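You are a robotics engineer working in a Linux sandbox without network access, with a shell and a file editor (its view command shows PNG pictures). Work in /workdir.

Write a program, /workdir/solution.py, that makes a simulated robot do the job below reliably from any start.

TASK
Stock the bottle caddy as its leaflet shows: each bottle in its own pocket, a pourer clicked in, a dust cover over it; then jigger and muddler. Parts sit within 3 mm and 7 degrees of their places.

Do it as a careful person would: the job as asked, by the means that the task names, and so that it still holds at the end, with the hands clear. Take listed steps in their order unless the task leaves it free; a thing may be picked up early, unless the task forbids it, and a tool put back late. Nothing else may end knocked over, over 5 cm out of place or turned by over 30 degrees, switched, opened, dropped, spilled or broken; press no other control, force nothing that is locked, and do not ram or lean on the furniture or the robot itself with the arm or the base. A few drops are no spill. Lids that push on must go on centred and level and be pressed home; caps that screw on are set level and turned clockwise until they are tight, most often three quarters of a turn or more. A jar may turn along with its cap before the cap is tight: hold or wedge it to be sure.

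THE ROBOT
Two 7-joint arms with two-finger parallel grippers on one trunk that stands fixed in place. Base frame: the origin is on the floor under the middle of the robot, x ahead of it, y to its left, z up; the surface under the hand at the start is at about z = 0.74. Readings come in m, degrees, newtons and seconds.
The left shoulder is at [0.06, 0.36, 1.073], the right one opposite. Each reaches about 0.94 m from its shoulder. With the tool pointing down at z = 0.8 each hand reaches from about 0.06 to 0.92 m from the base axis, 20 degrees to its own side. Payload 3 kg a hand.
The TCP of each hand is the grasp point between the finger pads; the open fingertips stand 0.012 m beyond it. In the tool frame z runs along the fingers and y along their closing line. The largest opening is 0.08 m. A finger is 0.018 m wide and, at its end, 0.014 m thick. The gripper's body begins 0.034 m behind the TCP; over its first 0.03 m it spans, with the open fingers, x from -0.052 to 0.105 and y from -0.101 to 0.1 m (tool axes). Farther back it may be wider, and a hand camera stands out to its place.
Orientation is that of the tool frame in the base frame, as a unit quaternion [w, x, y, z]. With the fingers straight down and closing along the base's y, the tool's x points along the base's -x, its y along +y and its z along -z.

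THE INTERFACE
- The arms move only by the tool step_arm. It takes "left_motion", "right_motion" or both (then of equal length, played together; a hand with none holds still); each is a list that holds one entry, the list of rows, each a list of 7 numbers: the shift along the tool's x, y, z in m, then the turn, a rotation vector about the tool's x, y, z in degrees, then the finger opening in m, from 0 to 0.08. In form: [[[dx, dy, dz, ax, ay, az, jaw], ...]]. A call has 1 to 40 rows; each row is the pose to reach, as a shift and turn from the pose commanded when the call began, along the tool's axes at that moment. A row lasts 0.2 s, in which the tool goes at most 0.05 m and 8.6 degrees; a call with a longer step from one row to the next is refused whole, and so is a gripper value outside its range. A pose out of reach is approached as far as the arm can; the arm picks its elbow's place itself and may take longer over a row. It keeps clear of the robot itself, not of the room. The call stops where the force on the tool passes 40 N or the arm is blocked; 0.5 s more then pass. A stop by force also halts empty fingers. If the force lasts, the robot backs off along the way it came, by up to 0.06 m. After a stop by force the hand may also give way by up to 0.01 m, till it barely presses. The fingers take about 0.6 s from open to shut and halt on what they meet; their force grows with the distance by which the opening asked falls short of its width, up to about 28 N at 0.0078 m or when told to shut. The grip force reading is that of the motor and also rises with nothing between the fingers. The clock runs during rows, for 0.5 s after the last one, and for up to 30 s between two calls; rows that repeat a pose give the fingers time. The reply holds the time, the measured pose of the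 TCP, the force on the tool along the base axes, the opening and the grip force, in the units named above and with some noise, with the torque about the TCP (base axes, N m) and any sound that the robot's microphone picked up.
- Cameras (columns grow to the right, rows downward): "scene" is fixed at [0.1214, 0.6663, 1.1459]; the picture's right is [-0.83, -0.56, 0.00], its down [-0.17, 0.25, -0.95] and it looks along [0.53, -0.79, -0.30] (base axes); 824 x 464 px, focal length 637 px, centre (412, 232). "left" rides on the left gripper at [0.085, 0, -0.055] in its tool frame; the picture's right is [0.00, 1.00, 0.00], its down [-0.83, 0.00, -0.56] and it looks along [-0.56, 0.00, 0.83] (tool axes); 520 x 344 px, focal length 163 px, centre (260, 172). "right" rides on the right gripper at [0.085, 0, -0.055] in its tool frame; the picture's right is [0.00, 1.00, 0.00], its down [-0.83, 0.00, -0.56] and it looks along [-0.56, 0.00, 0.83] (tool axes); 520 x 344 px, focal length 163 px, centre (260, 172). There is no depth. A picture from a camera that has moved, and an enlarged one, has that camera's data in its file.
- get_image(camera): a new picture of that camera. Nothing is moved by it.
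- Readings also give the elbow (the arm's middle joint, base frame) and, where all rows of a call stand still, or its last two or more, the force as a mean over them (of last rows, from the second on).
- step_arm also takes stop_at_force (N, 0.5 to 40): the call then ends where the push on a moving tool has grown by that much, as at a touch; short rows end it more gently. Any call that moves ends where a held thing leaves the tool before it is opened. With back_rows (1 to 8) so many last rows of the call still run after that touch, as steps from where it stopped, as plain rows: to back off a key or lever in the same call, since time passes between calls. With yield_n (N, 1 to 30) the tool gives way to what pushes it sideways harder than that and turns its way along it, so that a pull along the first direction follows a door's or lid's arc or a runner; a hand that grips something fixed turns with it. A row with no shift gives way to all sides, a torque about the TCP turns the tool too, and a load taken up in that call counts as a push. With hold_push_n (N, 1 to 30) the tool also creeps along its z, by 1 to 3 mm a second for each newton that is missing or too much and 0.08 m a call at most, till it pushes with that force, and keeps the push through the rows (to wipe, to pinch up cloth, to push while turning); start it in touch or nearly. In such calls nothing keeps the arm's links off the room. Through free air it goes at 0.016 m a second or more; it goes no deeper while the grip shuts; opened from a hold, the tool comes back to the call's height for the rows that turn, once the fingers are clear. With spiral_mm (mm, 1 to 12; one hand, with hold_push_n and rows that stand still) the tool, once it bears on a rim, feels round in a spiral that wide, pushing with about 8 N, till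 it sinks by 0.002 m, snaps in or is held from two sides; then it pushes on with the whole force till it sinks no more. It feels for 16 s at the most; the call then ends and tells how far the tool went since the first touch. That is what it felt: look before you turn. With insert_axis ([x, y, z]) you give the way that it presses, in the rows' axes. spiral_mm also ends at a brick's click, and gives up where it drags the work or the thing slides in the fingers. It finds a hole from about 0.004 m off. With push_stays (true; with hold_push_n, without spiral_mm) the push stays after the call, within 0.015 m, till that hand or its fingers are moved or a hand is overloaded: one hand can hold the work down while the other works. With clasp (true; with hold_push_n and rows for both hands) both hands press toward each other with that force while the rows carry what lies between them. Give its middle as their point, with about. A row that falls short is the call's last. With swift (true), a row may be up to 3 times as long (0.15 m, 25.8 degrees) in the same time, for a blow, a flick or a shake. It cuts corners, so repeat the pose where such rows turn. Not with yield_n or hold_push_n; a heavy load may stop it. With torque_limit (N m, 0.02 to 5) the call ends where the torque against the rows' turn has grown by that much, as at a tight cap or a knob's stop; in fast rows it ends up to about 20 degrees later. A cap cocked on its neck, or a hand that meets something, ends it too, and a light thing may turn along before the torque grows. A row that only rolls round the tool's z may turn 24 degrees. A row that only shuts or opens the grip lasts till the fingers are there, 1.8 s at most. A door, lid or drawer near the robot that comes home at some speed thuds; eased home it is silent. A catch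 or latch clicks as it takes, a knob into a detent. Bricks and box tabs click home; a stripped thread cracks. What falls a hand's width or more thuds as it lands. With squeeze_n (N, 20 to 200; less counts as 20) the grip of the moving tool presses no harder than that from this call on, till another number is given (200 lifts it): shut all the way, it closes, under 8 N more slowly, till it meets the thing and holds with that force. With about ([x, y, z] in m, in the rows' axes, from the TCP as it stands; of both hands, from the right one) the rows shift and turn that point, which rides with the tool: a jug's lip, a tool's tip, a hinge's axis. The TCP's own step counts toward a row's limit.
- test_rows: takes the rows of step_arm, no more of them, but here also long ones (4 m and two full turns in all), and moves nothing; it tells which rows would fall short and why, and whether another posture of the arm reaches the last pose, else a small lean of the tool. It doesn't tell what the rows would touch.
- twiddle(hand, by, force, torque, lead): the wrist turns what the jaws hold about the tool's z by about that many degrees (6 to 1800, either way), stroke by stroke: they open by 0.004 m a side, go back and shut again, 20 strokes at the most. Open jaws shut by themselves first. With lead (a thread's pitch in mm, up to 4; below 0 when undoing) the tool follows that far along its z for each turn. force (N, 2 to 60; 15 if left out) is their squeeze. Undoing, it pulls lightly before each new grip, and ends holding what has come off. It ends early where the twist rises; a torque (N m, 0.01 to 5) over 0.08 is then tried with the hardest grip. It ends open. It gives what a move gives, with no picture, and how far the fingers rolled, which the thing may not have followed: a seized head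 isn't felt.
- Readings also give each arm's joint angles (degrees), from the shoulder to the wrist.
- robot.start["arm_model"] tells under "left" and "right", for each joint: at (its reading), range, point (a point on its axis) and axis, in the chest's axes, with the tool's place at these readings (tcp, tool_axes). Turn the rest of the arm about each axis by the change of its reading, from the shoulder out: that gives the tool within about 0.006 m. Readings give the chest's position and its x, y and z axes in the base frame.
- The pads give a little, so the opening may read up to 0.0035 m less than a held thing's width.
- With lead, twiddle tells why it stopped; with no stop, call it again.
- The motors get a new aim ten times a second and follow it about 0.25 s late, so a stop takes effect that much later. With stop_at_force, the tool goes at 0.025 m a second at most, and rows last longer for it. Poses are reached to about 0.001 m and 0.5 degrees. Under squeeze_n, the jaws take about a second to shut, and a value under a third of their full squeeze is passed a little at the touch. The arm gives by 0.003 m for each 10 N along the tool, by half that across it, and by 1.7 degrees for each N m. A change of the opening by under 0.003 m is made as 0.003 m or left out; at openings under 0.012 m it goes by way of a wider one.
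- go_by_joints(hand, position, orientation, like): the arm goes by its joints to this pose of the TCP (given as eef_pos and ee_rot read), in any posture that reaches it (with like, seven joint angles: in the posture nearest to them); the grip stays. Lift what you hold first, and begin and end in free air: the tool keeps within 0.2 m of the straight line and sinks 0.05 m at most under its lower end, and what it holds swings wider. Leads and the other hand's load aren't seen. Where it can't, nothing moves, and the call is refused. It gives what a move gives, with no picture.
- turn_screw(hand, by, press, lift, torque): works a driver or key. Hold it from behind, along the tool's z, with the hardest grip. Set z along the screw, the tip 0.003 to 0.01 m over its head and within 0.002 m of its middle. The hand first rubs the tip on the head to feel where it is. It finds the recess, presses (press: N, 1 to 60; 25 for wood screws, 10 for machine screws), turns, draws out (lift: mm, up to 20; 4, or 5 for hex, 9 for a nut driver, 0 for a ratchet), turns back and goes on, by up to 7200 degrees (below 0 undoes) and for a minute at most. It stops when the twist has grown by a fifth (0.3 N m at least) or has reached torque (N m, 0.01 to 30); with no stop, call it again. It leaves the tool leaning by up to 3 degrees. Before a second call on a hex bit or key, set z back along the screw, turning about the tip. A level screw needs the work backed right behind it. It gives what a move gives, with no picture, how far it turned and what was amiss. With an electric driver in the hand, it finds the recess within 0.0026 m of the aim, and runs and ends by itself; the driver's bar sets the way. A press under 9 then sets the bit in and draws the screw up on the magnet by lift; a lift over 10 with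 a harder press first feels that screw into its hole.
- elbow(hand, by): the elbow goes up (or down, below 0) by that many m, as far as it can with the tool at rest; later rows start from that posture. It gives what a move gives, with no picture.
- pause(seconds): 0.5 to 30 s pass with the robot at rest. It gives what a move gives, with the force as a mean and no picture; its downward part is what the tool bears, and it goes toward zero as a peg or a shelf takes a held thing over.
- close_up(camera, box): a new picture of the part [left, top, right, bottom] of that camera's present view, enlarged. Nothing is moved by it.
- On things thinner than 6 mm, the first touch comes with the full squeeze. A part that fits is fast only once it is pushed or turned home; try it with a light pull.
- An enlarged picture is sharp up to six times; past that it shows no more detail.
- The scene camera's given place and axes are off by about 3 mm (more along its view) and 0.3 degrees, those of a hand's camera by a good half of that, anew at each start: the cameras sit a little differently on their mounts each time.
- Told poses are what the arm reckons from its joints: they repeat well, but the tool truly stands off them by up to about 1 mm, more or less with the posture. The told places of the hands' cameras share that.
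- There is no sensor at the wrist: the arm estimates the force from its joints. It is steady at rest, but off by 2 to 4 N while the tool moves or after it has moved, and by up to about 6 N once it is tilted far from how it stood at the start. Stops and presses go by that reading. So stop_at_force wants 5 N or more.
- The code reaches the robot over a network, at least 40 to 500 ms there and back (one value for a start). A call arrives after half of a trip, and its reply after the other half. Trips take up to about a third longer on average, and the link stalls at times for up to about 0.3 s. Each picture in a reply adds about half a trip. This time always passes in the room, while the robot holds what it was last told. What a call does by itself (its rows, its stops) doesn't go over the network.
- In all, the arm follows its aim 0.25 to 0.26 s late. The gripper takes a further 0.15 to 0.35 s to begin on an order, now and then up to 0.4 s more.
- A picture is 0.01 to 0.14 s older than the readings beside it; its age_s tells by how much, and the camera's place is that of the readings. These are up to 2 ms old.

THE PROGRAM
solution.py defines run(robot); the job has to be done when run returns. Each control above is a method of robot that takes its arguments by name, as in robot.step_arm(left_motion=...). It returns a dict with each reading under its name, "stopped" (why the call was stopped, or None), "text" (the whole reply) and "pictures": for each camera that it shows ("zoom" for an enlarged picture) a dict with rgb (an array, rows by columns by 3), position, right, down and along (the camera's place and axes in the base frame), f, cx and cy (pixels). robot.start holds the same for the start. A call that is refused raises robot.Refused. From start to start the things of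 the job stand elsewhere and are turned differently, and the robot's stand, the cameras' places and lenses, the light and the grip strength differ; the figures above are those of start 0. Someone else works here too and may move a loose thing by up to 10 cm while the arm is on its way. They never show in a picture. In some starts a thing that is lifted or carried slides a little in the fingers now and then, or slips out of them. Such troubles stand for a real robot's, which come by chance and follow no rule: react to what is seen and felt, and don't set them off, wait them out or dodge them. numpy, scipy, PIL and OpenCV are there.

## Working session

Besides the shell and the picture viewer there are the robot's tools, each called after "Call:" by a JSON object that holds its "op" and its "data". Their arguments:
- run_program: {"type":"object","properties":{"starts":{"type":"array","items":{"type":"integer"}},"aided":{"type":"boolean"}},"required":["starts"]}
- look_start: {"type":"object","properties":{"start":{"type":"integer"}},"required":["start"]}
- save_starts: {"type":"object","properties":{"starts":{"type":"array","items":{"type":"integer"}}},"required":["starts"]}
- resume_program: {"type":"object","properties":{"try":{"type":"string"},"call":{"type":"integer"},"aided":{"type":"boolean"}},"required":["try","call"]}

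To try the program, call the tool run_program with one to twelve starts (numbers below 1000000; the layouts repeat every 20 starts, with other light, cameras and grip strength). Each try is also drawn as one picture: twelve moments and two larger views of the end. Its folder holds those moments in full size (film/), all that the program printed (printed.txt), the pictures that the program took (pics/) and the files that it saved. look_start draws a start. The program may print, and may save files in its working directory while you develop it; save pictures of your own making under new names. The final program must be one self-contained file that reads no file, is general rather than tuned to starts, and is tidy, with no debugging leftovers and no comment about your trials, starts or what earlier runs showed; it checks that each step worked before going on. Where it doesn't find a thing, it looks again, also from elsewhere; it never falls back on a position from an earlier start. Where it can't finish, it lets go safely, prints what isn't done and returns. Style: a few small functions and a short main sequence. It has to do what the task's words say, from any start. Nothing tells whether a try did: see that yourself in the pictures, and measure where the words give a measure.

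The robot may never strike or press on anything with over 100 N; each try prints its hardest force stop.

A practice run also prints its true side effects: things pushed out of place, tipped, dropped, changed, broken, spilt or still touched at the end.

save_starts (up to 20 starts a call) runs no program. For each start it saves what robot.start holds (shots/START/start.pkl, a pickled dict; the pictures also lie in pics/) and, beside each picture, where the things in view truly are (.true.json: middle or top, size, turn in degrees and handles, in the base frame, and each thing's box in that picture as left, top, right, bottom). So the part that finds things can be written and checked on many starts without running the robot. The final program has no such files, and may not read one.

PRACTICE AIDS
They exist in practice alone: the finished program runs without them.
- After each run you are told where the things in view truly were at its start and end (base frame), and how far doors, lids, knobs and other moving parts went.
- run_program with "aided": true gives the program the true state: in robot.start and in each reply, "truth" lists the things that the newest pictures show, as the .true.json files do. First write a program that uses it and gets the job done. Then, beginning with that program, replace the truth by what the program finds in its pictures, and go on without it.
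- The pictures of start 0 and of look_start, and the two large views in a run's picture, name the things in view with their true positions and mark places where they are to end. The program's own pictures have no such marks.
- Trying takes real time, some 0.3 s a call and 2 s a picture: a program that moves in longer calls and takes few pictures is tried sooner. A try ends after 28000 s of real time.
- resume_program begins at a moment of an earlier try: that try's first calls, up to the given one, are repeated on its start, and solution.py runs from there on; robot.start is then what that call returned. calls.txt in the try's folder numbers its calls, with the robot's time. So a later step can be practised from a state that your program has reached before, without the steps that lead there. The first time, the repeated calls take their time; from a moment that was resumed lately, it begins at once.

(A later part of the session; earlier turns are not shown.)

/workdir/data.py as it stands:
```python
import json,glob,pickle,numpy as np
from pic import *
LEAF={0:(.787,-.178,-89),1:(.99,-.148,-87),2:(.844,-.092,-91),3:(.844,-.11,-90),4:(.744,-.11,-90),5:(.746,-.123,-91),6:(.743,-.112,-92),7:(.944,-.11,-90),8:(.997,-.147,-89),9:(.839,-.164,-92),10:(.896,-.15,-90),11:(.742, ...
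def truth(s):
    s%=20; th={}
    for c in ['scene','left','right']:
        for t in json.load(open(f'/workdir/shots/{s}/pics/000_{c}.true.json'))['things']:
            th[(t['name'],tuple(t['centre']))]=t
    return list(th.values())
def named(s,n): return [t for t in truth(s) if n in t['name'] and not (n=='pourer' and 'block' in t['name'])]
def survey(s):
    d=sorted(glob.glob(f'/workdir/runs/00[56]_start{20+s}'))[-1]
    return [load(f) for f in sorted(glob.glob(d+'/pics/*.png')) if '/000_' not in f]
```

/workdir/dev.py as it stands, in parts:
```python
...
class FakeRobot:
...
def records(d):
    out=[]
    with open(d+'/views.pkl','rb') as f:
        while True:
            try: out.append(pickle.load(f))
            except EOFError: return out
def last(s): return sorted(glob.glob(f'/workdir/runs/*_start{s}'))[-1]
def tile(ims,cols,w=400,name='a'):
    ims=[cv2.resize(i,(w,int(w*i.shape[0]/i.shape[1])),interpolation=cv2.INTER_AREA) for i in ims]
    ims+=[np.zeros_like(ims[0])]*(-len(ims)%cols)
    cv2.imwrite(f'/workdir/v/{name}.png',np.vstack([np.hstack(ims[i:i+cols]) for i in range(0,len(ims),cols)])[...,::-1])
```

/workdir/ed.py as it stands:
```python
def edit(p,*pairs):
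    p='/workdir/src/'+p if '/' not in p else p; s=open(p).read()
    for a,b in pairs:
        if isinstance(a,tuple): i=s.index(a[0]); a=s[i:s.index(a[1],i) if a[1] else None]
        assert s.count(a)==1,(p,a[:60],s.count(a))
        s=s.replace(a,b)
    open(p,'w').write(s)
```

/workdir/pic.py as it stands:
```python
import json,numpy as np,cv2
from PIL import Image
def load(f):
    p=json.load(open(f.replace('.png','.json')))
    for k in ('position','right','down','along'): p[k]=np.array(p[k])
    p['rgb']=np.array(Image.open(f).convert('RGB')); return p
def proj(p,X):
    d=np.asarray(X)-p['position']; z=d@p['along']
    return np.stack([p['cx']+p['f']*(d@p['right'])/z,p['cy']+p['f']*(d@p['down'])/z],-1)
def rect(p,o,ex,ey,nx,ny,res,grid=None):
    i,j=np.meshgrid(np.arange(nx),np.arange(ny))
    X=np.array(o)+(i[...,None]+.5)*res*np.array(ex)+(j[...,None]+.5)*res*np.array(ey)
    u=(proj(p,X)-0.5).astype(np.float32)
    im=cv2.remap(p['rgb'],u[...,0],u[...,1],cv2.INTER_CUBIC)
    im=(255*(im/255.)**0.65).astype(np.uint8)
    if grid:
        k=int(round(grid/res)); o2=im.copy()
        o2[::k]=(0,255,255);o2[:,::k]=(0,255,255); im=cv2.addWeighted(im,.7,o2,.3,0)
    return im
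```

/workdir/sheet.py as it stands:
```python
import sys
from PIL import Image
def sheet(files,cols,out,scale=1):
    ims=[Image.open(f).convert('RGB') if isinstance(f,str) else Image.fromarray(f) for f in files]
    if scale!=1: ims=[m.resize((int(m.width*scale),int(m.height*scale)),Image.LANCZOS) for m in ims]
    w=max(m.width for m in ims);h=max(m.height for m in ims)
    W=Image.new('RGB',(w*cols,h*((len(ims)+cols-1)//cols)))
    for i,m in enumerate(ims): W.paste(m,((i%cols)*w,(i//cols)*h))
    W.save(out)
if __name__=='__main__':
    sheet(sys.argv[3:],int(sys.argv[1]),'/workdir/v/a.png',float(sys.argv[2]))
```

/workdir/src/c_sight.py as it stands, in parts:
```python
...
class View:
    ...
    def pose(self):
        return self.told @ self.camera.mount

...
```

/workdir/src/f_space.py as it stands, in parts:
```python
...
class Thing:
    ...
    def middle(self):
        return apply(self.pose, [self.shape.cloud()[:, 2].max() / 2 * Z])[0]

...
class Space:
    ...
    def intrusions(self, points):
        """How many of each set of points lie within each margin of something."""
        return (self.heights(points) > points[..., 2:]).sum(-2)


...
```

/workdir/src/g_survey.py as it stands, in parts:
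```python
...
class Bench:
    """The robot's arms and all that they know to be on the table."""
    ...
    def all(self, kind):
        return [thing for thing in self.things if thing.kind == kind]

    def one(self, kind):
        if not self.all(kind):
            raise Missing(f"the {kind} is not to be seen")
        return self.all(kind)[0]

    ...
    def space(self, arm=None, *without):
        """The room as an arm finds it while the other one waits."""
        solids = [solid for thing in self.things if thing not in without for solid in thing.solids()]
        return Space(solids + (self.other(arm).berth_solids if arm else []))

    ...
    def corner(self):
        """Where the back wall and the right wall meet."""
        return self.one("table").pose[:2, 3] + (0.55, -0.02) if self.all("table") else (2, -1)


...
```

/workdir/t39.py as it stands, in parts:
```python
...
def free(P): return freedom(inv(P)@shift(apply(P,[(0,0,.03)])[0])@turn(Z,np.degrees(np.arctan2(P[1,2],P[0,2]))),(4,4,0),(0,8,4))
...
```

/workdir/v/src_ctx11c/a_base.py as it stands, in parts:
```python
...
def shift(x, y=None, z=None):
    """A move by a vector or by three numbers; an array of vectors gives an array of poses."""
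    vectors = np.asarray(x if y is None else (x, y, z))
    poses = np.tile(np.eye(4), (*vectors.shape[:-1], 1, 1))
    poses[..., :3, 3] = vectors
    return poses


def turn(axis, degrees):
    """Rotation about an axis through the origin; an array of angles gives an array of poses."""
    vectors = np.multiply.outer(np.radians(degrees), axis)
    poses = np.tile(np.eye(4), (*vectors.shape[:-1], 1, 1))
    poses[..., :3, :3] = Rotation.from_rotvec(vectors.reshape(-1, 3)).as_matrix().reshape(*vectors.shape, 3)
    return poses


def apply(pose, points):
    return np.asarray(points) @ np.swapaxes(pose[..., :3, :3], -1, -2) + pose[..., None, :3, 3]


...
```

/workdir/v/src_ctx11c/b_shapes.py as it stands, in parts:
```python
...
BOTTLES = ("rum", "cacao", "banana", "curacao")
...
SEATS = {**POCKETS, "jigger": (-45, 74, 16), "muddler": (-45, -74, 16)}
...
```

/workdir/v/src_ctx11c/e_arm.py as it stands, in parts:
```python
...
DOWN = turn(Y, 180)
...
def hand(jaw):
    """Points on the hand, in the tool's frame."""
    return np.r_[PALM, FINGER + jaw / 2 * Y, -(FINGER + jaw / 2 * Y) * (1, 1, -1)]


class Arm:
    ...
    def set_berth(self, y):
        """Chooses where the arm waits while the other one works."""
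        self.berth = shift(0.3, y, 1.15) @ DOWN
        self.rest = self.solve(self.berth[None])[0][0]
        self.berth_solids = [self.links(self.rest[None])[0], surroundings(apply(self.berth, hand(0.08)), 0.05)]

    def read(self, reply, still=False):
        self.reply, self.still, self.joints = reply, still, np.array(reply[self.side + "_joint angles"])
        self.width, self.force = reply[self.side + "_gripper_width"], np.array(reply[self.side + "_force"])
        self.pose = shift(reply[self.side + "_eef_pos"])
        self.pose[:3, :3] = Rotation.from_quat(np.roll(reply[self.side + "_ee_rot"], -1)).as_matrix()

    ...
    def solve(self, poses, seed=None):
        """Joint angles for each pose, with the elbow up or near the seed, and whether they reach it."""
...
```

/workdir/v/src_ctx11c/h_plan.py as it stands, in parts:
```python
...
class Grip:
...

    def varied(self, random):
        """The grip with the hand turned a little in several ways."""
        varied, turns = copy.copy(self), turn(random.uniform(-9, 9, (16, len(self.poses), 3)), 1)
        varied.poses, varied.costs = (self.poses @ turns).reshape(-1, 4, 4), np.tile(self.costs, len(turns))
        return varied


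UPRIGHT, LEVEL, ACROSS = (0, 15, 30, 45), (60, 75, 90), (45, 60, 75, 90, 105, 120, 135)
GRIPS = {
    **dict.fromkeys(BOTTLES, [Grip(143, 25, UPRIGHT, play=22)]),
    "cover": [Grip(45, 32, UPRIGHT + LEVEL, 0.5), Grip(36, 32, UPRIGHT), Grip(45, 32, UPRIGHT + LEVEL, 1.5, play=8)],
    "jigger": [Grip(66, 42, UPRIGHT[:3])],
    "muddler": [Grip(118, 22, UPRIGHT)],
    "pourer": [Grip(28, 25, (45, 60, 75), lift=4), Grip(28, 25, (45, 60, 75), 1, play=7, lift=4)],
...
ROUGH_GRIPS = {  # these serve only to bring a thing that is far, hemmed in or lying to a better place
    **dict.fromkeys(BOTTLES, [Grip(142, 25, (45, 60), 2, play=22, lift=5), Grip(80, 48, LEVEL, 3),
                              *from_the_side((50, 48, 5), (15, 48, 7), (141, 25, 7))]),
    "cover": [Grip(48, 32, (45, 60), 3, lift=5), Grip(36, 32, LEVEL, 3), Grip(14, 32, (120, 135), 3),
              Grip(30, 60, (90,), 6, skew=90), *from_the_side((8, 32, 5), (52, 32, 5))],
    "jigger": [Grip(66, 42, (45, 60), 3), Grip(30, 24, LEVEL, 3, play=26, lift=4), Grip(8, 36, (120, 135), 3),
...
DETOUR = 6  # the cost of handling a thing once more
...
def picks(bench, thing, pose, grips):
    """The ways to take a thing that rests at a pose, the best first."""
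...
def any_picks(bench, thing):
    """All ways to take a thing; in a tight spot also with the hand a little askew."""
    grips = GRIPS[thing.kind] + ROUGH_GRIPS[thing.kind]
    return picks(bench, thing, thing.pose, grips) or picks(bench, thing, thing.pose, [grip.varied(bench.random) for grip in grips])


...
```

```bash
cd /workdir; cat grips.py | head -30; python3 grips.py 29; for s in 181 261 301; do echo $s; grep -E "^#|closed" $(ls -d runs/*_start$s)/log.txt | grep -A1 "pourer" | grep -v "^--" | paste - - | grep SHIFT | cut -c1-140; done
```

```text
import glob,re,collections,sys
S=collections.defaultdict(list)
for f in sorted(glob.glob('runs/0[1-9][0-9]_start*/log.txt')):
    run=int(f[5:8]); 
    if run<int(sys.argv[1]) or run==30: continue
    L=open(f).read().split('\n#')[1:]
    for b in L:
        h=b.split('\n')[0].split(); 
        if len(h)<5: continue
        kind=h[3]; key=(kind if kind in('pourer','cover','muddler','jigger') else 'bottle',h[2][:5],h[-2])
        if 'closed' not in b and 'trouble' not in b: continue
        tr=re.search(r'trouble \d+ (.*)',b); c=re.search(r'closed ([\d.]+)',b)
        pre=b[:tr.start()] if tr else b
        out='ok' if not tr or 'spout' in pre else tr.group(1)[:60]
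        S[key].append((f[5:8]+'/'+f.split('start')[1].split('/')[0],h[-1],c and c.group(1),out))
for k in sorted(S):
    v=S[k]; print(k,len(v),'ok',sum(x[3]=='ok' for x in v), 'widths',sorted({round(float(x[2])) for x in v if x[2] and x[3]=='ok'}) if k[0]=='pourer' else '')
    for x in v:
        if x[3]!='ok': print('      ',*x)
('bottle', 'SHIFT', 'w25') 6 ok 6 widths 
('bottle', 'STOCK', 'w25') 240 ok 240 widths 
('cover', 'SHIFT', 'w32') 31 ok 29 widths 
       045/338 tilt15 31.4 Trouble('the right arm was stopped on its way: probe: the he
       045/341 tilt21 0.0 Lost('the fingers did not get hold of the cover')
('cover', 'STOCK', 'w32') 306 ok 265 widths 
       035/240 tilt0 31.6 Trouble('probe drop')
       035/240 tilt0 32.3 Trouble('probe drop')
       035/240 tilt15 None Lost('the cover is gone')
       035/244 tilt0 32.3 Trouble('probe drop')
       035/244 tilt0 32.3 Trouble('probe drop')
       035/246 tilt0 32.4 Trouble('probe drop')
       035/246 tilt0 31.6 Trouble('probe drop')
       035/246 tilt15 32.0 Lost('no way to take the cover')
       035/250 tilt0 31.7 Trouble('probe drop')
       035/250 tilt0 32.2 Trouble('probe drop')
       035/250 tilt15 30.8 Trouble('the cover hangs askew')
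       035/250 tilt15 31.9 Trouble('the cover hangs askew')
       035/252 tilt0 31.4 Trouble('probe drop')
       035/252 tilt0 32.5 Trouble('probe drop')
       035/252 tilt0 31.1 Missing('no cover is to be seen')
       035/253 tilt0 32.3 Trouble('probe drop')
       035/253 tilt0 32.3 Trouble('probe drop')
       036/263 tilt0 31.9 Trouble('the right arm was stopped on its way: stopped in ro
       036/263 tilt15 31.6 Trouble('no way to put down the cover')
       044/326 tilt0 0.0 Lost('the fingers did not get hold of the cover')
       045/329 tilt0 32.3 Trouble('the right arm was stopped on its way: probe: the he
       045/329 tilt0 32.0 Lost('the cover did not come along')
       045/329 tilt15 32.0 Lost('no way to take the cover')
       045/330 tilt0 31.6 Trouble('the right arm was stopped on its way: probe: the he
       045/330 tilt0 32.3 Lost('the cover is gone')
       045/330 tilt45 31.3 Lost('the cover did not come along')
       045/330 tilt45 31.3 Lost('no way to take the cover')
       045/333 tilt0 32.2 Trouble('the left arm was stopped on its way: probe: the hel
       045/333 tilt0 32.2 Trouble('the right arm was stopped on its way: probe: the he
       045/333 tilt30 31.3 Trouble('the right arm was stopped on its way: stopped in ro
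       045/335 tilt0 32.3 Lost('the cover did not come along')
       045/335 tilt30 32.3 Trouble('the cover hangs askew')
       045/335 tilt15 31.3 Trouble('the way to the cover does not come free')
       045/335 tilt30 31.3 Trouble('the way to the cover does not come free')
       045/335 tilt15 31.3 Trouble('the way to the cover does not come free')
       045/335 tilt15 31.3 Trouble('the way to the cover does not come free')
       045/335 tilt30 31.6 Trouble('the way to the cover does not come free')
       045/338 tilt15 32.0 Trouble('the right arm was stopped on its way: probe: the he
       045/338 tilt30 32.3 Trouble('the cover hangs askew')
       045/341 tilt30 31.6 Trouble('the right arm was stopped on its way: probe: the he
       045/341 tilt30 31.6 Trouble('the right arm was stopped on its way: probe: the he
('jigger', 'SHIFT', 'w24') 1 ok 1 widths 
('jigger', 'SHIFT', 'w42') 10 ok 6 widths 
       035/244 tilt0 38.4 Lost('no way to take the cover')
       045/330 tilt0 38.4 Trouble('the left arm was stopped on its way: probe: the hel
       045/335 tilt0 39.8 Trouble('the left arm was stopped on its way: probe: the hel
       045/341 tilt0 None Lost('the jigger is gone')
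('jigger', 'STOCK', 'w42') 54 ok 47 widths 
       035/250 tilt15 38.3 Trouble('probe drop')
       035/253 tilt15 39.5 Trouble('probe drop')
       041/307 tilt15 38.6 Lost('the jigger did not come along')
       043/320 tilt15 38.5 Trouble('the right arm was stopped on its way: stopped in ro
       045/329 tilt15 38.7 Lost('the jigger did not come along')
       045/333 tilt15 39.2 Trouble('the right arm was stopped on its way: probe: the he
       045/341 tilt15 39.4 Trouble('the right arm was stopped on its way: probe: the he
('muddler', 'SHIFT', 'w18') 2 ok 2 widths 
('muddler', 'SHIFT', 'w22') 29 ok 23 widths 
       044/321 tilt30 21.3 Trouble('the right arm was stopped on its way: stopped in ro
       045/333 tilt15 21.2 Lost('the muddler did not come along')
       045/333 tilt15 21.4 Trouble('the right arm was stopped on its way: probe: the he
       045/338 tilt15 21.1 Trouble('the right arm was stopped on its way: probe: the he
       045/338 tilt15 21.5 Trouble('the right arm was stopped on its way: probe: the he
       045/341 tilt30 21.5 Trouble('the right arm was stopped on its way: probe: the he
('muddler', 'STOCK', 'w22') 51 ok 47 widths 
       035/250 tilt0 21.2 Trouble('probe drop')
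       040/295 tilt0 21.4 Trouble('the left arm was stopped on its way: stopped in row
       041/307 tilt30 21.3 Trouble('the left arm was stopped on its way: stopped in row
       045/341 tilt30 21.5 Trouble('the right arm was stopped on its way: probe: the he
('pourer', 'SHIFT', 'w19') 17 ok 15 widths [16, 23]
       029/181 tilt18 None Lost('the pourer is gone')
       045/333 tilt30 23.4 Trouble('the right arm was stopped on its way: probe: the he
('pourer', 'SHIFT', 'w19++') 3 ok 2 widths [16]
       029/181 tilt17 None Lost('the fingers did not get hold of the pourer')
('pourer', 'SHIFT', 'w25') 36 ok 30 widths [23, 24]
       029/181 tilt4 None Lost('the pourer is gone')
       029/181 tilt15 None Lost('the pourer is gone')
       029/181 tilt16 None Lost('the pourer is gone')
       034/222 tilt0 23.4 Trouble('the left arm was stopped on its way: stopped in row
       034/229 tilt0 None Lost('the pourer is gone')
       041/300 tilt36 0.0 Lost('the pourer is gone')
('pourer', 'SHIFT', 'w25+') 1 ok 1 widths [24]
('pourer', 'SHIFT', 'w25++') 5 ok 5 widths [23, 24]
('pourer', 'SHIFT', 'w29') 35 ok 34 widths [24, 25]
       029/195 tilt29 None Lost('the pourer is gone')
('pourer', 'SHIFT', 'w29+') 1 ok 0 widths []
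       029/181 tilt36 None Lost('the pourer is gone')
('pourer', 'SHIFT', 'w29++') 4 ok 3 widths [24, 25]
       029/181 tilt11 None Lost('the pourer is gone')
('pourer', 'SHIFT', 'w30') 4 ok 4 widths [16, 24]
('pourer', 'SHIFT', 'w30++') 16 ok 1 widths [15]
       029/181 tilt19 None Lost('the pourer is gone')
       029/181 tilt14 None Lost('the pourer is gone')
       044/321 tilt26 None Lost('the fingers did not get hold of the pourer')
       044/321 tilt26 None Lost('the fingers did not get hold of the pourer')
       044/321 tilt26 None Lost('the fingers did not get hold of the pourer')
       044/321 tilt26 None Lost('the fingers did not get hold of the pourer')
       044/321 tilt26 None Lost('the fingers did not get hold of the pourer')
       044/321 tilt26 None Lost('the fingers did not get hold of the pourer')
       044/321 tilt26 None Lost('the fingers did not get hold of the pourer')
       044/321 tilt26 None Lost('the fingers did not get hold of the pourer')
       044/321 tilt26 None Lost('the fingers did not get hold of the pourer')
       044/321 tilt26 None Lost('the fingers did not get hold of the pourer')
       044/321 tilt26 None Lost('the fingers did not get hold of the pourer')
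       044/321 tilt26 None Lost('the fingers did not get hold of the pourer')
       045/341 tilt26 0.0 Lost('the fingers did not get hold of the pourer')
('pourer', 'SHIFT', 'w32') 2 ok 2 widths [8]
('pourer', 'SHIFT', 'w32++') 1 ok 1 widths [7]
('pourer', 'SHIFT', 'w39') 71 ok 53 widths [36, 37]
       029/195 tilt49 None Lost('the pourer is gone')
       029/195 tilt35 None Lost('the pourer is gone')
       029/195 tilt35 None Lost('the pourer is gone')
       029/195 tilt18 None Lost('the pourer is gone')
       029/195 tilt27 None Trouble('no free way for the right arm')
       029/195 tilt18 None Lost('no way to take the pourer')
       029/195 tilt38 None Lost('the pourer is gone')
       029/195 tilt55 None Lost('the pourer is gone')
       029/195 tilt22 None Lost('the pourer is gone')
       036/263 tilt15 36.6 Trouble('the right arm was stopped on its way: stopped in ro
       040/294 tilt0 36.8 Trouble('the right arm was stopped on its way: stopped (righ
       041/300 tilt0 36.3 Trouble('the right arm was stopped on its way: stopped (righ
       041/307 tilt30 36.2 Lost('the pourer did not come along')
       041/307 tilt0 36.5 Trouble('the left arm was stopped on its way: stopped in row
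       043/319 tilt45 None Lost('the pourer is gone')
       045/338 tilt19 None Lost('the fingers did not get hold of the pourer')
       045/341 tilt23 0.0 Lost('the fingers did not get hold of the pourer')
       045/341 tilt40 0.0 Lost('the fingers did not get hold of the pourer')
('pourer', 'SHIFT', 'w39+') 16 ok 14 widths [36, 37]
       029/186 tilt12 0.0 Lost('the fingers did not get hold of the pourer')
       029/195 tilt60 None Lost('the pourer is gone')
('pourer', 'SHIFT', 'w39++') 14 ok 12 widths [36]
       045/335 tilt18 36.0 Lost('the pourer did not come along')
       045/335 tilt30 36.0 Trouble('the right arm was stopped on its way: probe: the he
('pourer', 'SHIFT', 'w9') 5 ok 3 widths [7]
       029/181 tilt22 None Lost('the pourer is gone')
       040/295 tilt15 7.3 Trouble('the right arm was stopped on its way: stopped in ro
('pourer', 'SHIFT', 'w9+') 3 ok 1 widths [7]
       042/310 tilt15 7.4 Trouble('the right arm was stopped on its way: stopped (righ
       045/330 tilt15 7.4 Trouble('the right arm was stopped on its way: stopped in ro
('pourer', 'STOCK', 'w25') 261 ok 230 widths [23, 24]
       029/181 tilt30 23.8 Trouble('the pourer hangs askew')
       029/181 tilt16 23.8 Trouble('the pourer hangs askew')
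       029/181 tilt34 23.8 Trouble('the pourer hangs askew')
       029/191 tilt35 23.8 Trouble('the pourer does not go into its place')
       029/191 tilt31 23.8 Trouble('the pourer hangs askew')
       034/171 tilt15 23.9 Trouble('the left arm was stopped on its way: stopped in row
       034/171 tilt15 23.9 Lost('the pourer did not come along')
       034/222 tilt30 23.7 Lost('the pourer did not come along')
       034/234 tilt30 23.7 Trouble('the right arm was stopped on its way: stopped in ro
       034/239 tilt30 24.0 Trouble('the left arm was stopped on its way: stopped in row
       035/240 tilt31 23.8 Lost('the pourer did not come along')
       036/268 tilt30 23.8 Trouble('the pourer does not go into its place')
       040/294 tilt15 24.0 Trouble('the right arm was stopped on its way: stopped in ro
       041/307 tilt45 24.0 Lost('the pourer did not come along')
       043/314 tilt30 23.9 Trouble('the right arm was stopped on its way: stopped in ro
       044/328 tilt15 23.8 Trouble('the right arm has met something')
       044/328 tilt30 23.8 Trouble('the right arm has met something')
       044/328 tilt30 23.8 Trouble('the right arm has met something')
       044/328 tilt30 23.8 Trouble('the right arm has met something')
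       044/328 tilt30 23.8 Trouble('the right arm has met something')
       044/328 tilt15 23.6 Trouble('the right arm has met something')
       044/328 tilt15 23.8 Trouble('the left arm has met something')
       044/328 tilt15 23.8 Trouble('the right arm has met something')
       045/330 tilt15 23.8 Trouble('the right arm was stopped on its way: probe: the he
       045/330 tilt31 23.9 Lost('the pourer did not come along')
       045/333 tilt45 23.9 Trouble('the left arm was stopped on its way: probe: the hel
       045/338 tilt15 23.4 Trouble('the left arm was stopped on its way: probe: the hel
       045/338 tilt15 23.4 Trouble('the left arm was stopped on its way: probe: the hel
       045/341 tilt15 23.8 Trouble('the right arm was stopped on its way: probe: the he
       045/341 tilt30 23.8 Trouble('the right arm was stopped on its way: probe: the he
       045/341 tilt31 23.8 Refused('it found no way there; nothing moved')
181
#693 t1326 SHIFT>0.68,0.11 pourer [ 0.874 -0.49 ] right cost15.2 w25++ tilt15	    closed 23.6/25
#851 t1667 SHIFT>0.68,0.06 pourer [ 0.906 -0.425] right cost22.7 w30 tilt25	    closed 15.7/30
#909 t1791 SHIFT>0.68,0.06 pourer [0.704 0.069] right cost8.5 w29 tilt44	    closed 25.0/29
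#1180 t2281 SHIFT>0.61,0.08 pourer [ 0.786 -0.45 ] right cost12.0 w25 tilt4	#1588 t2993 SHIFT>0.71,0.12 muddler [0.771 0.123] left cost3.0 w
#1611 t3045 SHIFT>0.65,0.08 pourer [ 0.818 -0.027] right cost14.3 w29+ tilt36	#1892 t3561 SHIFT>0.62,0.02 pourer [ 0.786 -0.454] right cost2
#2219 t4117 SHIFT>0.57,-0.02 pourer [ 0.788 -0.455] right cost14.6 w19 tilt18	#2553 t4701 SHIFT>0.68,0.07 pourer [ 0.818 -0.281] right cost2
#2819 t5173 SHIFT>0.62,0.02 pourer [ 0.786 -0.451] right cost28.4 w30++ tilt14	#3107 t5695 SHIFT>0.62,0.02 pourer [ 0.785 -0.45 ] right cost
#3167 t5791 SHIFT>0.57,-0.02 pourer [ 0.788 -0.457] right cost19.7 w25 tilt15	#3487 t6381 SHIFT>0.57,-0.02 pourer [ 0.788 -0.462] right cost
#3789 t6931 SHIFT>0.62,0.02 pourer [ 0.787 -0.45 ] right cost23.1 w29++ tilt11	
261
#370 t744 SHIFT>0.67,0.12 pourer [ 0.877 -0.493] right cost12.9 w39 tilt15	    closed 36.3/39
#473 t977 SHIFT>0.63,0.08 pourer [ 0.906 -0.426] right cost20.8 w19 tilt22	    closed 15.7/19
301
#375 t677 SHIFT>0.72,0.11 pourer [ 0.875 -0.493] right cost15.0 w25++ tilt15	    closed 23.4/25
#406 t762 STOCK pourer [0.719 0.107] right cost2.9 w25 tilt30	#441 t814 SHIFT>0.65,0.06 muddler [0.79  0.104] left cost3.1 w22 tilt0
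#490 t938 SHIFT>0.81,0.10 pourer [0.795 0.144] left cost9.4 w25 tilt15	    closed 23.8/25
#591 t1139 SHIFT>0.74,0.06 pourer [ 0.906 -0.427] right cost24.7 w30++ tilt26	    closed 14.9/30
#635 t1230 SHIFT>0.71,0.12 pourer [0.758 0.066] left cost10.4 w39 tilt9	    closed 36.0/39
```

```bash
cd /workdir; cat > t74.py <<'E'
exec(open('dev.py').read())
R=records(last(int(sys.argv[1]))); ims=[]
for lo,hi in eval(sys.argv[2]):
  for r in R:
    if lo<=r['n']<=hi:
        im=(255*(cv2.imdecode(r['png'],1)/255.)**.7).astype(np.uint8); cv2.putText(im,'n%d %s'%(r['n'],r['side'][0]),(3,24),0,.8,(255,0,255),2); ims.append(im)
        print(r['n'],r['eef'][:3,3],r['eef'][:3,1].round(2),r['eef'][:3,2].round(2),round(r['width'],4))
tile(ims,int(sys.argv[3]) if len(sys.argv)>3 else 3,440)
E
python3 t74.py 341 "[(953,967),(1039,1053),(1126,1141)]" 2; grep -nE "^(104[0-9]|105[0-4]) " runs/045_start341/calls.txt | cut -c1-200 | head -20; sed -n '1040,1055p' runs/045_start341/calls.txt | cut -c1-200
```

```text
960 [ 0.9195 -0.4204  0.8679] [-0.16 -0.96 -0.22] [ 0.41  0.14 -0.9 ] 0.0382
963 [ 0.9197 -0.4201  0.8078] [-0.16 -0.96 -0.22] [ 0.41  0.14 -0.9 ] 0.0382
1046 [ 0.9152 -0.383   0.8693] [-0.91  0.31 -0.28] [ 0.35  0.18 -0.92] 0.0472
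1049 [ 0.9158 -0.3822  0.8096] [-0.91  0.31 -0.28] [ 0.35  0.18 -0.92] 0.0472
1134 [ 0.9301 -0.3908  0.868 ] [ 0.03 -0.98 -0.18] [ 0.62  0.16 -0.76] 0.0476
1137 [ 0.9304 -0.3906  0.8085] [ 0.03 -0.98 -0.18] [ 0.62  0.16 -0.76] 0.0476
1040:1040 1958.9 s go_by_joints
1041:1041 1961.2 s go_by_joints
1042:1042 1963.2 s go_by_joints
1043:1043 1965.2 s go_by_joints
1044:1044 1966.4 s pause
1045:1045 1966.5 s close_up
1046:1046 1970.0 s step_arm
1047:1047 1971.1 s pause
1048:1048 1971.3 s close_up
1049:1049 1972.9 s step_arm
1050:1050 1975.7 s step_arm
1051:1051 1977.6 s step_arm
1052:1052 1978.8 s step_arm
1053:1053 1980.6 s step_arm
1054:1054 1982.2 s pause
1040 1958.9 s go_by_joints
1041 1961.2 s go_by_joints
1042 1963.2 s go_by_joints
1043 1965.2 s go_by_joints
1044 1966.4 s pause
1045 1966.5 s close_up
1046 1970.0 s step_arm
1047 1971.1 s pause
1048 1971.3 s close_up
1049 1972.9 s step_arm
1050 1975.7 s step_arm
1051 1977.6 s step_arm
1052 1978.8 s step_arm
1053 1980.6 s step_arm
1054 1982.2 s pause
1055 1983.8 s pause
```

View /workdir/v/a.png

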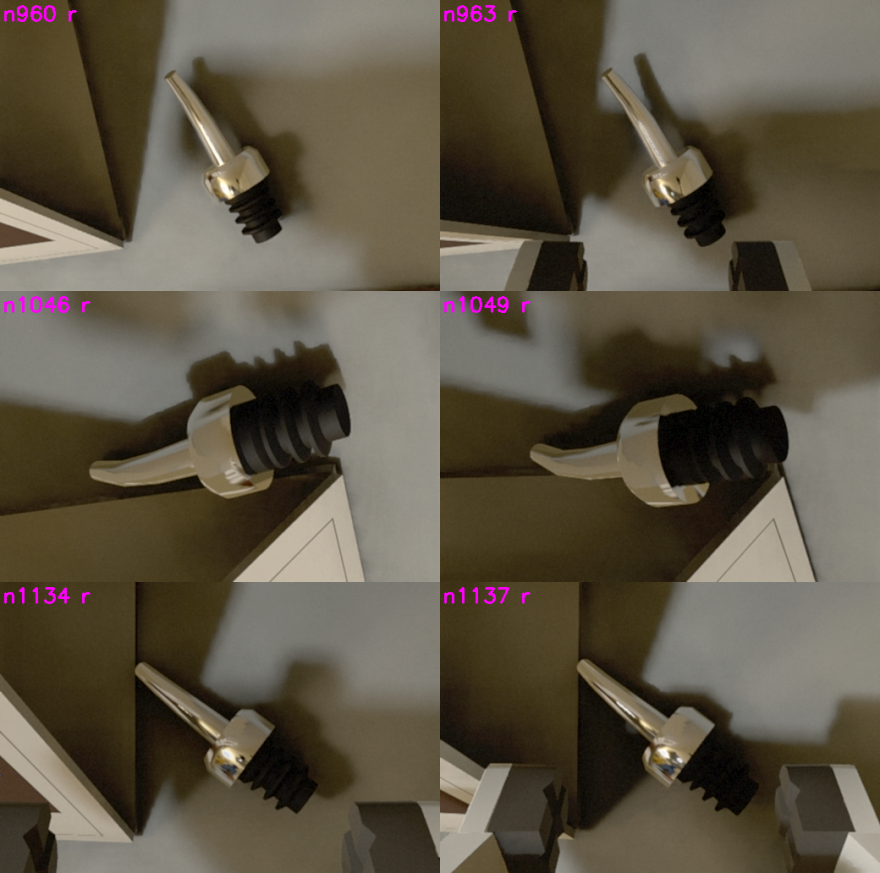

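```bash
cd /workdir; cat > t75.py <<'E'
__name__='x'; exec(open('epi.py').read())
def gname(w,grips):
    k=[i for i,g in enumerate(grips) if g.width==w.grip.width and g.jaw==w.grip.jaw and np.array_equal(g.costs,w.grip.costs[:len(g.costs)])][0]-len(GRIPS['pourer'])
    return 'w%.0f%s'%(w.grip.width*1000,'' if k<0 else ['','+','++'][k%3])
for N in eval(sys.argv[1]):
    b=Bench(FakeRobot(N)); b.things=[Thing(k,P) for k,P in pickle.load(open(f'v/things{N}.pkl','rb'))]; b.arms[0].set_berth(max(b.corner[1]+.17,-.5))
    for k in BOTTLES: t=b.one(k); t.pose=b.one('caddy').pose@shift(np.divide(SEATS[k],1000)); t.stocked=True
    P=b.all('pourer'); b.things=[t for t in b.things if t.kind not in('muddler','cover','jigger','pourer')]
    grips=GRIPS['pourer']+ROUGH_GRIPS['pourer']
    for p in P:
        b.things.append(p)
        W=picks(b,p,p.pose,grips)
        if not W or W[0].cost>7:
            t0=time.time(); V=picks(b,p,p.pose,[g.varied(b.random) for g in grips])
            print(N,p.middle().round(3),[(round(float(w.cost),1),gname(w,grips)) for w in W[:3]],[(round(float(w.cost),1),gname(w,grips)) for w in V[:3]],'%.0fs'%(time.time()-t0),flush=True)
        b.things.remove(p)
E
export OMP_NUM_THREADS=1 OPENBLAS_NUM_THREADS=1; (python3 t75.py "range(10)" > o1.txt &); python3 t75.py "range(10,20)" > o2.txt; sleep 20; cat o1.txt o2.txt
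```

```text
1 [ 0.873 -0.528  0.753] [(9.1, 'w25++'), (11.5, 'w29++'), (11.5, 'w30+')] [(6.5, 'w25+'), (8.1, 'w29+'), (8.1, 'w39+')] 7s
1 [ 0.943 -0.413  0.753] [] [(13.9, 'w19++'), (16.8, 'w30++')] 7s
6 [ 0.565 -0.291  0.753] [(8.5, 'w39+'), (12.4, 'w39++'), (12.5, 'w39++')] [(7.1, 'w39'), (7.2, 'w39'), (7.3, 'w39')] 4s
14 [ 0.573 -0.645  0.753] [(7.8, 'w39+'), (11.8, 'w39++'), (11.9, 'w39++')] [(5.8, 'w39'), (5.9, 'w39'), (5.9, 'w39')] 4s
15 [ 0.656 -0.352  0.753] [(7.7, 'w39+'), (11.5, 'w39++'), (11.9, 'w39++')] [(6.3, 'w39'), (6.5, 'w39'), (6.5, 'w39')] 4s
19 [ 0.412 -0.498  0.753] [(10.6, 'w32'), (12.1, 'w32+'), (16.6, 'w32++')] [(1.9, 'w25'), (1.9, 'w25'), (2.0, 'w25')] 3s
19 [ 0.574 -0.255  0.753] [(8.6, 'w39+'), (12.6, 'w39++'), (12.7, 'w39++')] [(8.8, 'w39+'), (8.9, 'w39+'), (9.2, 'w39+')] 3s
```

```bash
cd /workdir; cat > t76.py <<'E'
__name__='x'; exec(open('epi.py').read())
N=1
b=Bench(FakeRobot(N)); b.things=[Thing(k,P) for k,P in pickle.load(open(f'v/things{N}.pkl','rb'))]; b.arms[0].set_berth(max(b.corner[1]+.17,-.5))
for k in BOTTLES: t=b.one(k); t.pose=b.one('caddy').pose@shift(np.divide(SEATS[k],1000)); t.stocked=True
p=max(b.all('pourer'),key=lambda t:t.middle()[0]); b.things=[t for t in b.things if t.kind not in('muddler','cover','jigger','pourer')]
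print(b.one('leaflet').pose[:2,3],b.one('leaflet').pose[1,0],b.corner,b.one('block').pose[:2,3],p.pose[:3,2],b.arms[0].low,b.arms[0].high)
a=b.arms[0]; sp=b.space(a); rng=np.random.default_rng(0)
for name,h,w in (('cork',11,19),('cork7',7,19),('collar',28,25)):
  for lift in (2,4,6,8):
    n=20000; spin=rng.uniform(-40,40,n); tilt=rng.uniform(90,150,n); sk=rng.uniform(-20,20,n)
    best=None
    for sg in (1,-1):
        G=turn(Z,spin)@shift(sg*lift/1000,0,h/1000)@turn(X,sk)@turn(Y,sg*tilt)@DOWN; T=p.pose@G
        if T[:,2,2].mean()>0: continue
        jaw=(w+8)/1000; free=np.concatenate([sp.intrusions(apply(T[i:i+1000],hand(jaw)))[:,0]==0 for i in range(0,n,1000)])
        if not free.any(): print(name,lift,'no free'); continue
        q,ok=a.solve(T[free]); print(name,lift,'free',free.sum(),'reach',ok.sum(),'spin',spin[free].min().round(),spin[free].max().round(),'tilt',tilt[free].min().round(),tilt[free].max().round(),'skew',sk[free].min().round(),sk[free].max().round(), 'ok:',[(x[free][ok].min().round(),x[free][ok].max().round()) for x in(spin,tilt,sk)] if ok.any() else '')
E
python3 t76.py
```

```text
[ 0.8972 -0.1528] 0.0447869839857411 [ 1.101  -0.5989] [ 0.7919 -0.4373] [0.9572 0.2896 0.    ] [-154.  -89. -154.   34. -154.  -23. -201.] [154.  89. 154. 164. 154. 169. 111.]
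cork 2 free 264 reach 0 spin -5.0 5.0 tilt 90.0 101.0 skew -20.0 14.0 ok: 
cork 4 free 675 reach 0 spin -10.0 10.0 tilt 90.0 115.0 skew -20.0 15.0 ok: 
cork 6 free 1071 reach 0 spin -14.0 14.0 tilt 90.0 115.0 skew -20.0 18.0 ok: 
cork 8 free 1714 reach 0 spin -18.0 18.0 tilt 90.0 117.0 skew -20.0 20.0 ok: 
cork7 2 free 283 reach 0 spin -5.0 5.0 tilt 90.0 110.0 skew -20.0 17.0 ok: 
cork7 4 free 761 reach 0 spin -9.0 9.0 tilt 90.0 114.0 skew -20.0 19.0 ok: 
cork7 6 free 1288 reach 6 spin -14.0 14.0 tilt 90.0 117.0 skew -20.0 20.0 ok: [(np.float64(-9.0), np.float64(-5.0)), (np.float64(114.0), np.float64(117.0)), (np.float64(-20.0), np.float64(-17.0))]
cork7 8 free 2015 reach 18 spin -19.0 18.0 tilt 90.0 118.0 skew -20.0 20.0 ok: [(np.float64(-14.0), np.float64(-6.0)), (np.float64(113.0), np.float64(118.0)), (np.float64(-20.0), np.float64(-17.0))]
collar 2 free 59 reach 0 spin -4.0 4.0 tilt 90.0 100.0 skew -20.0 -7.0 ok: 
collar 4 free 211 reach 0 spin -7.0 8.0 tilt 90.0 101.0 skew -20.0 -3.0 ok: 
collar 6 free 366 reach 0 spin -11.0 12.0 tilt 90.0 113.0 skew -20.0 3.0 ok: 
collar 8 free 645 reach 0 spin -14.0 16.0 tilt 90.0 112.0 skew -20.0 6.0 ok: 
```

```bash
cd /workdir; cp -r src v/src_ctx12a; cat > /tmp/e.py <<'E'
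from ed import edit
edit('h_plan.py',(('    def varied(self, random):','UPRIGHT, LEVEL'),'''    def varied(self, random):
        """The grip with the hand turned and shifted a little in several ways."""
        varied, changes = copy.copy(self), random.uniform(-1, 1, (20, len(self.poses), 4))
        varied.poses = (self.poses @ turn(9 * changes[..., :3], 1) @ shift(0.004 * changes[..., 3:] * X)).reshape(-1, 4, 4)
        varied.costs = np.tile(self.costs + 1, len(changes))
        return varied


'''),
('''    return picks(bench, thing, thing.pose, grips) or picks(bench, thing, thing.pose, [grip.varied(bench.random) for grip in grips])
''','''    ways = picks(bench, thing, thing.pose, grips)
    if not ways or ways[0].cost - DETOUR * len(ways[0].blockers) > 7:
        ways += picks(bench, thing, thing.pose, [grip.varied(bench.random) for grip in grips])[:40]
    return sorted(ways, key=lambda way: way.cost)
'''))
E
PYTHONPATH=. python3 /tmp/e.py; sed -i 's/np.array_equal(g.costs,w.grip.costs\[:len(g.costs)\])/np.allclose(g.costs+(len(w.grip.costs)>len(g.costs)),w.grip.costs[:len(g.costs)]) if len(w.grip.costs)>=len(g.costs) else 0/; s/if g.width==w.grip.width and g.jaw==w.grip.jaw and /if g.width==w.grip.width and g.jaw==w.grip.jaw and (/; s/ else 0\]\[0\]/ else 0)][0]/' t75.py; export OMP_NUM_THREADS=1 OPENBLAS_NUM_THREADS=1; (python3 t75.py "[1,6]" > o1.txt &); sed 's/^    P=b.all/    b.random=np.random.default_rng(); P=b.all/' t75.py > t75b.py; python3 t75b.py "[1,1,1]"; cat o1.txt
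```

```text
1 [ 0.873 -0.528  0.753] [(9.1, 'w25++'), (11.5, 'w29++'), (11.5, 'w30+')] [(6.0, 'w25+'), (7.2, 'w39'), (8.7, 'w19+')] 9s
1 [ 0.943 -0.413  0.753] [] [(15.1, 'w19++'), (16.0, 'w19++'), (17.2, 'w30++')] 10s
1 [ 0.873 -0.528  0.753] [(9.1, 'w25++'), (11.5, 'w29++'), (11.5, 'w30+')] [(6.2, 'w25+'), (6.6, 'w25+'), (7.0, 'w25+')] 9s
1 [ 0.943 -0.413  0.753] [] [(14.3, 'w19++'), (15.1, 'w19++'), (15.3, 'w19++')] 9s
1 [ 0.873 -0.528  0.753] [(9.1, 'w25++'), (11.5, 'w29++'), (11.5, 'w30+')] [(6.4, 'w25+'), (7.6, 'w19+'), (8.1, 'w39')] 8s
1 [ 0.943 -0.413  0.753] [] [(14.4, 'w19++'), (14.5, 'w19++'), (14.8, 'w19++')] 8s
1 [ 0.873 -0.528  0.753] [(9.1, 'w25++'), (11.5, 'w29++'), (11.5, 'w30+')] [(7.7, 'w25+'), (8.4, 'w39'), (8.5, 'w39')] 9s
1 [ 0.943 -0.413  0.753] [] [(14.5, 'w19++'), (19.0, 'w30++'), (19.3, 'w30++')] 8s
6 [ 0.565 -0.291  0.753] [(8.5, 'w39+'), (12.4, 'w39++'), (12.5, 'w39++')] [(8.0, 'w39'), (8.1, 'w39'), (8.2, 'w39')] 5s
```

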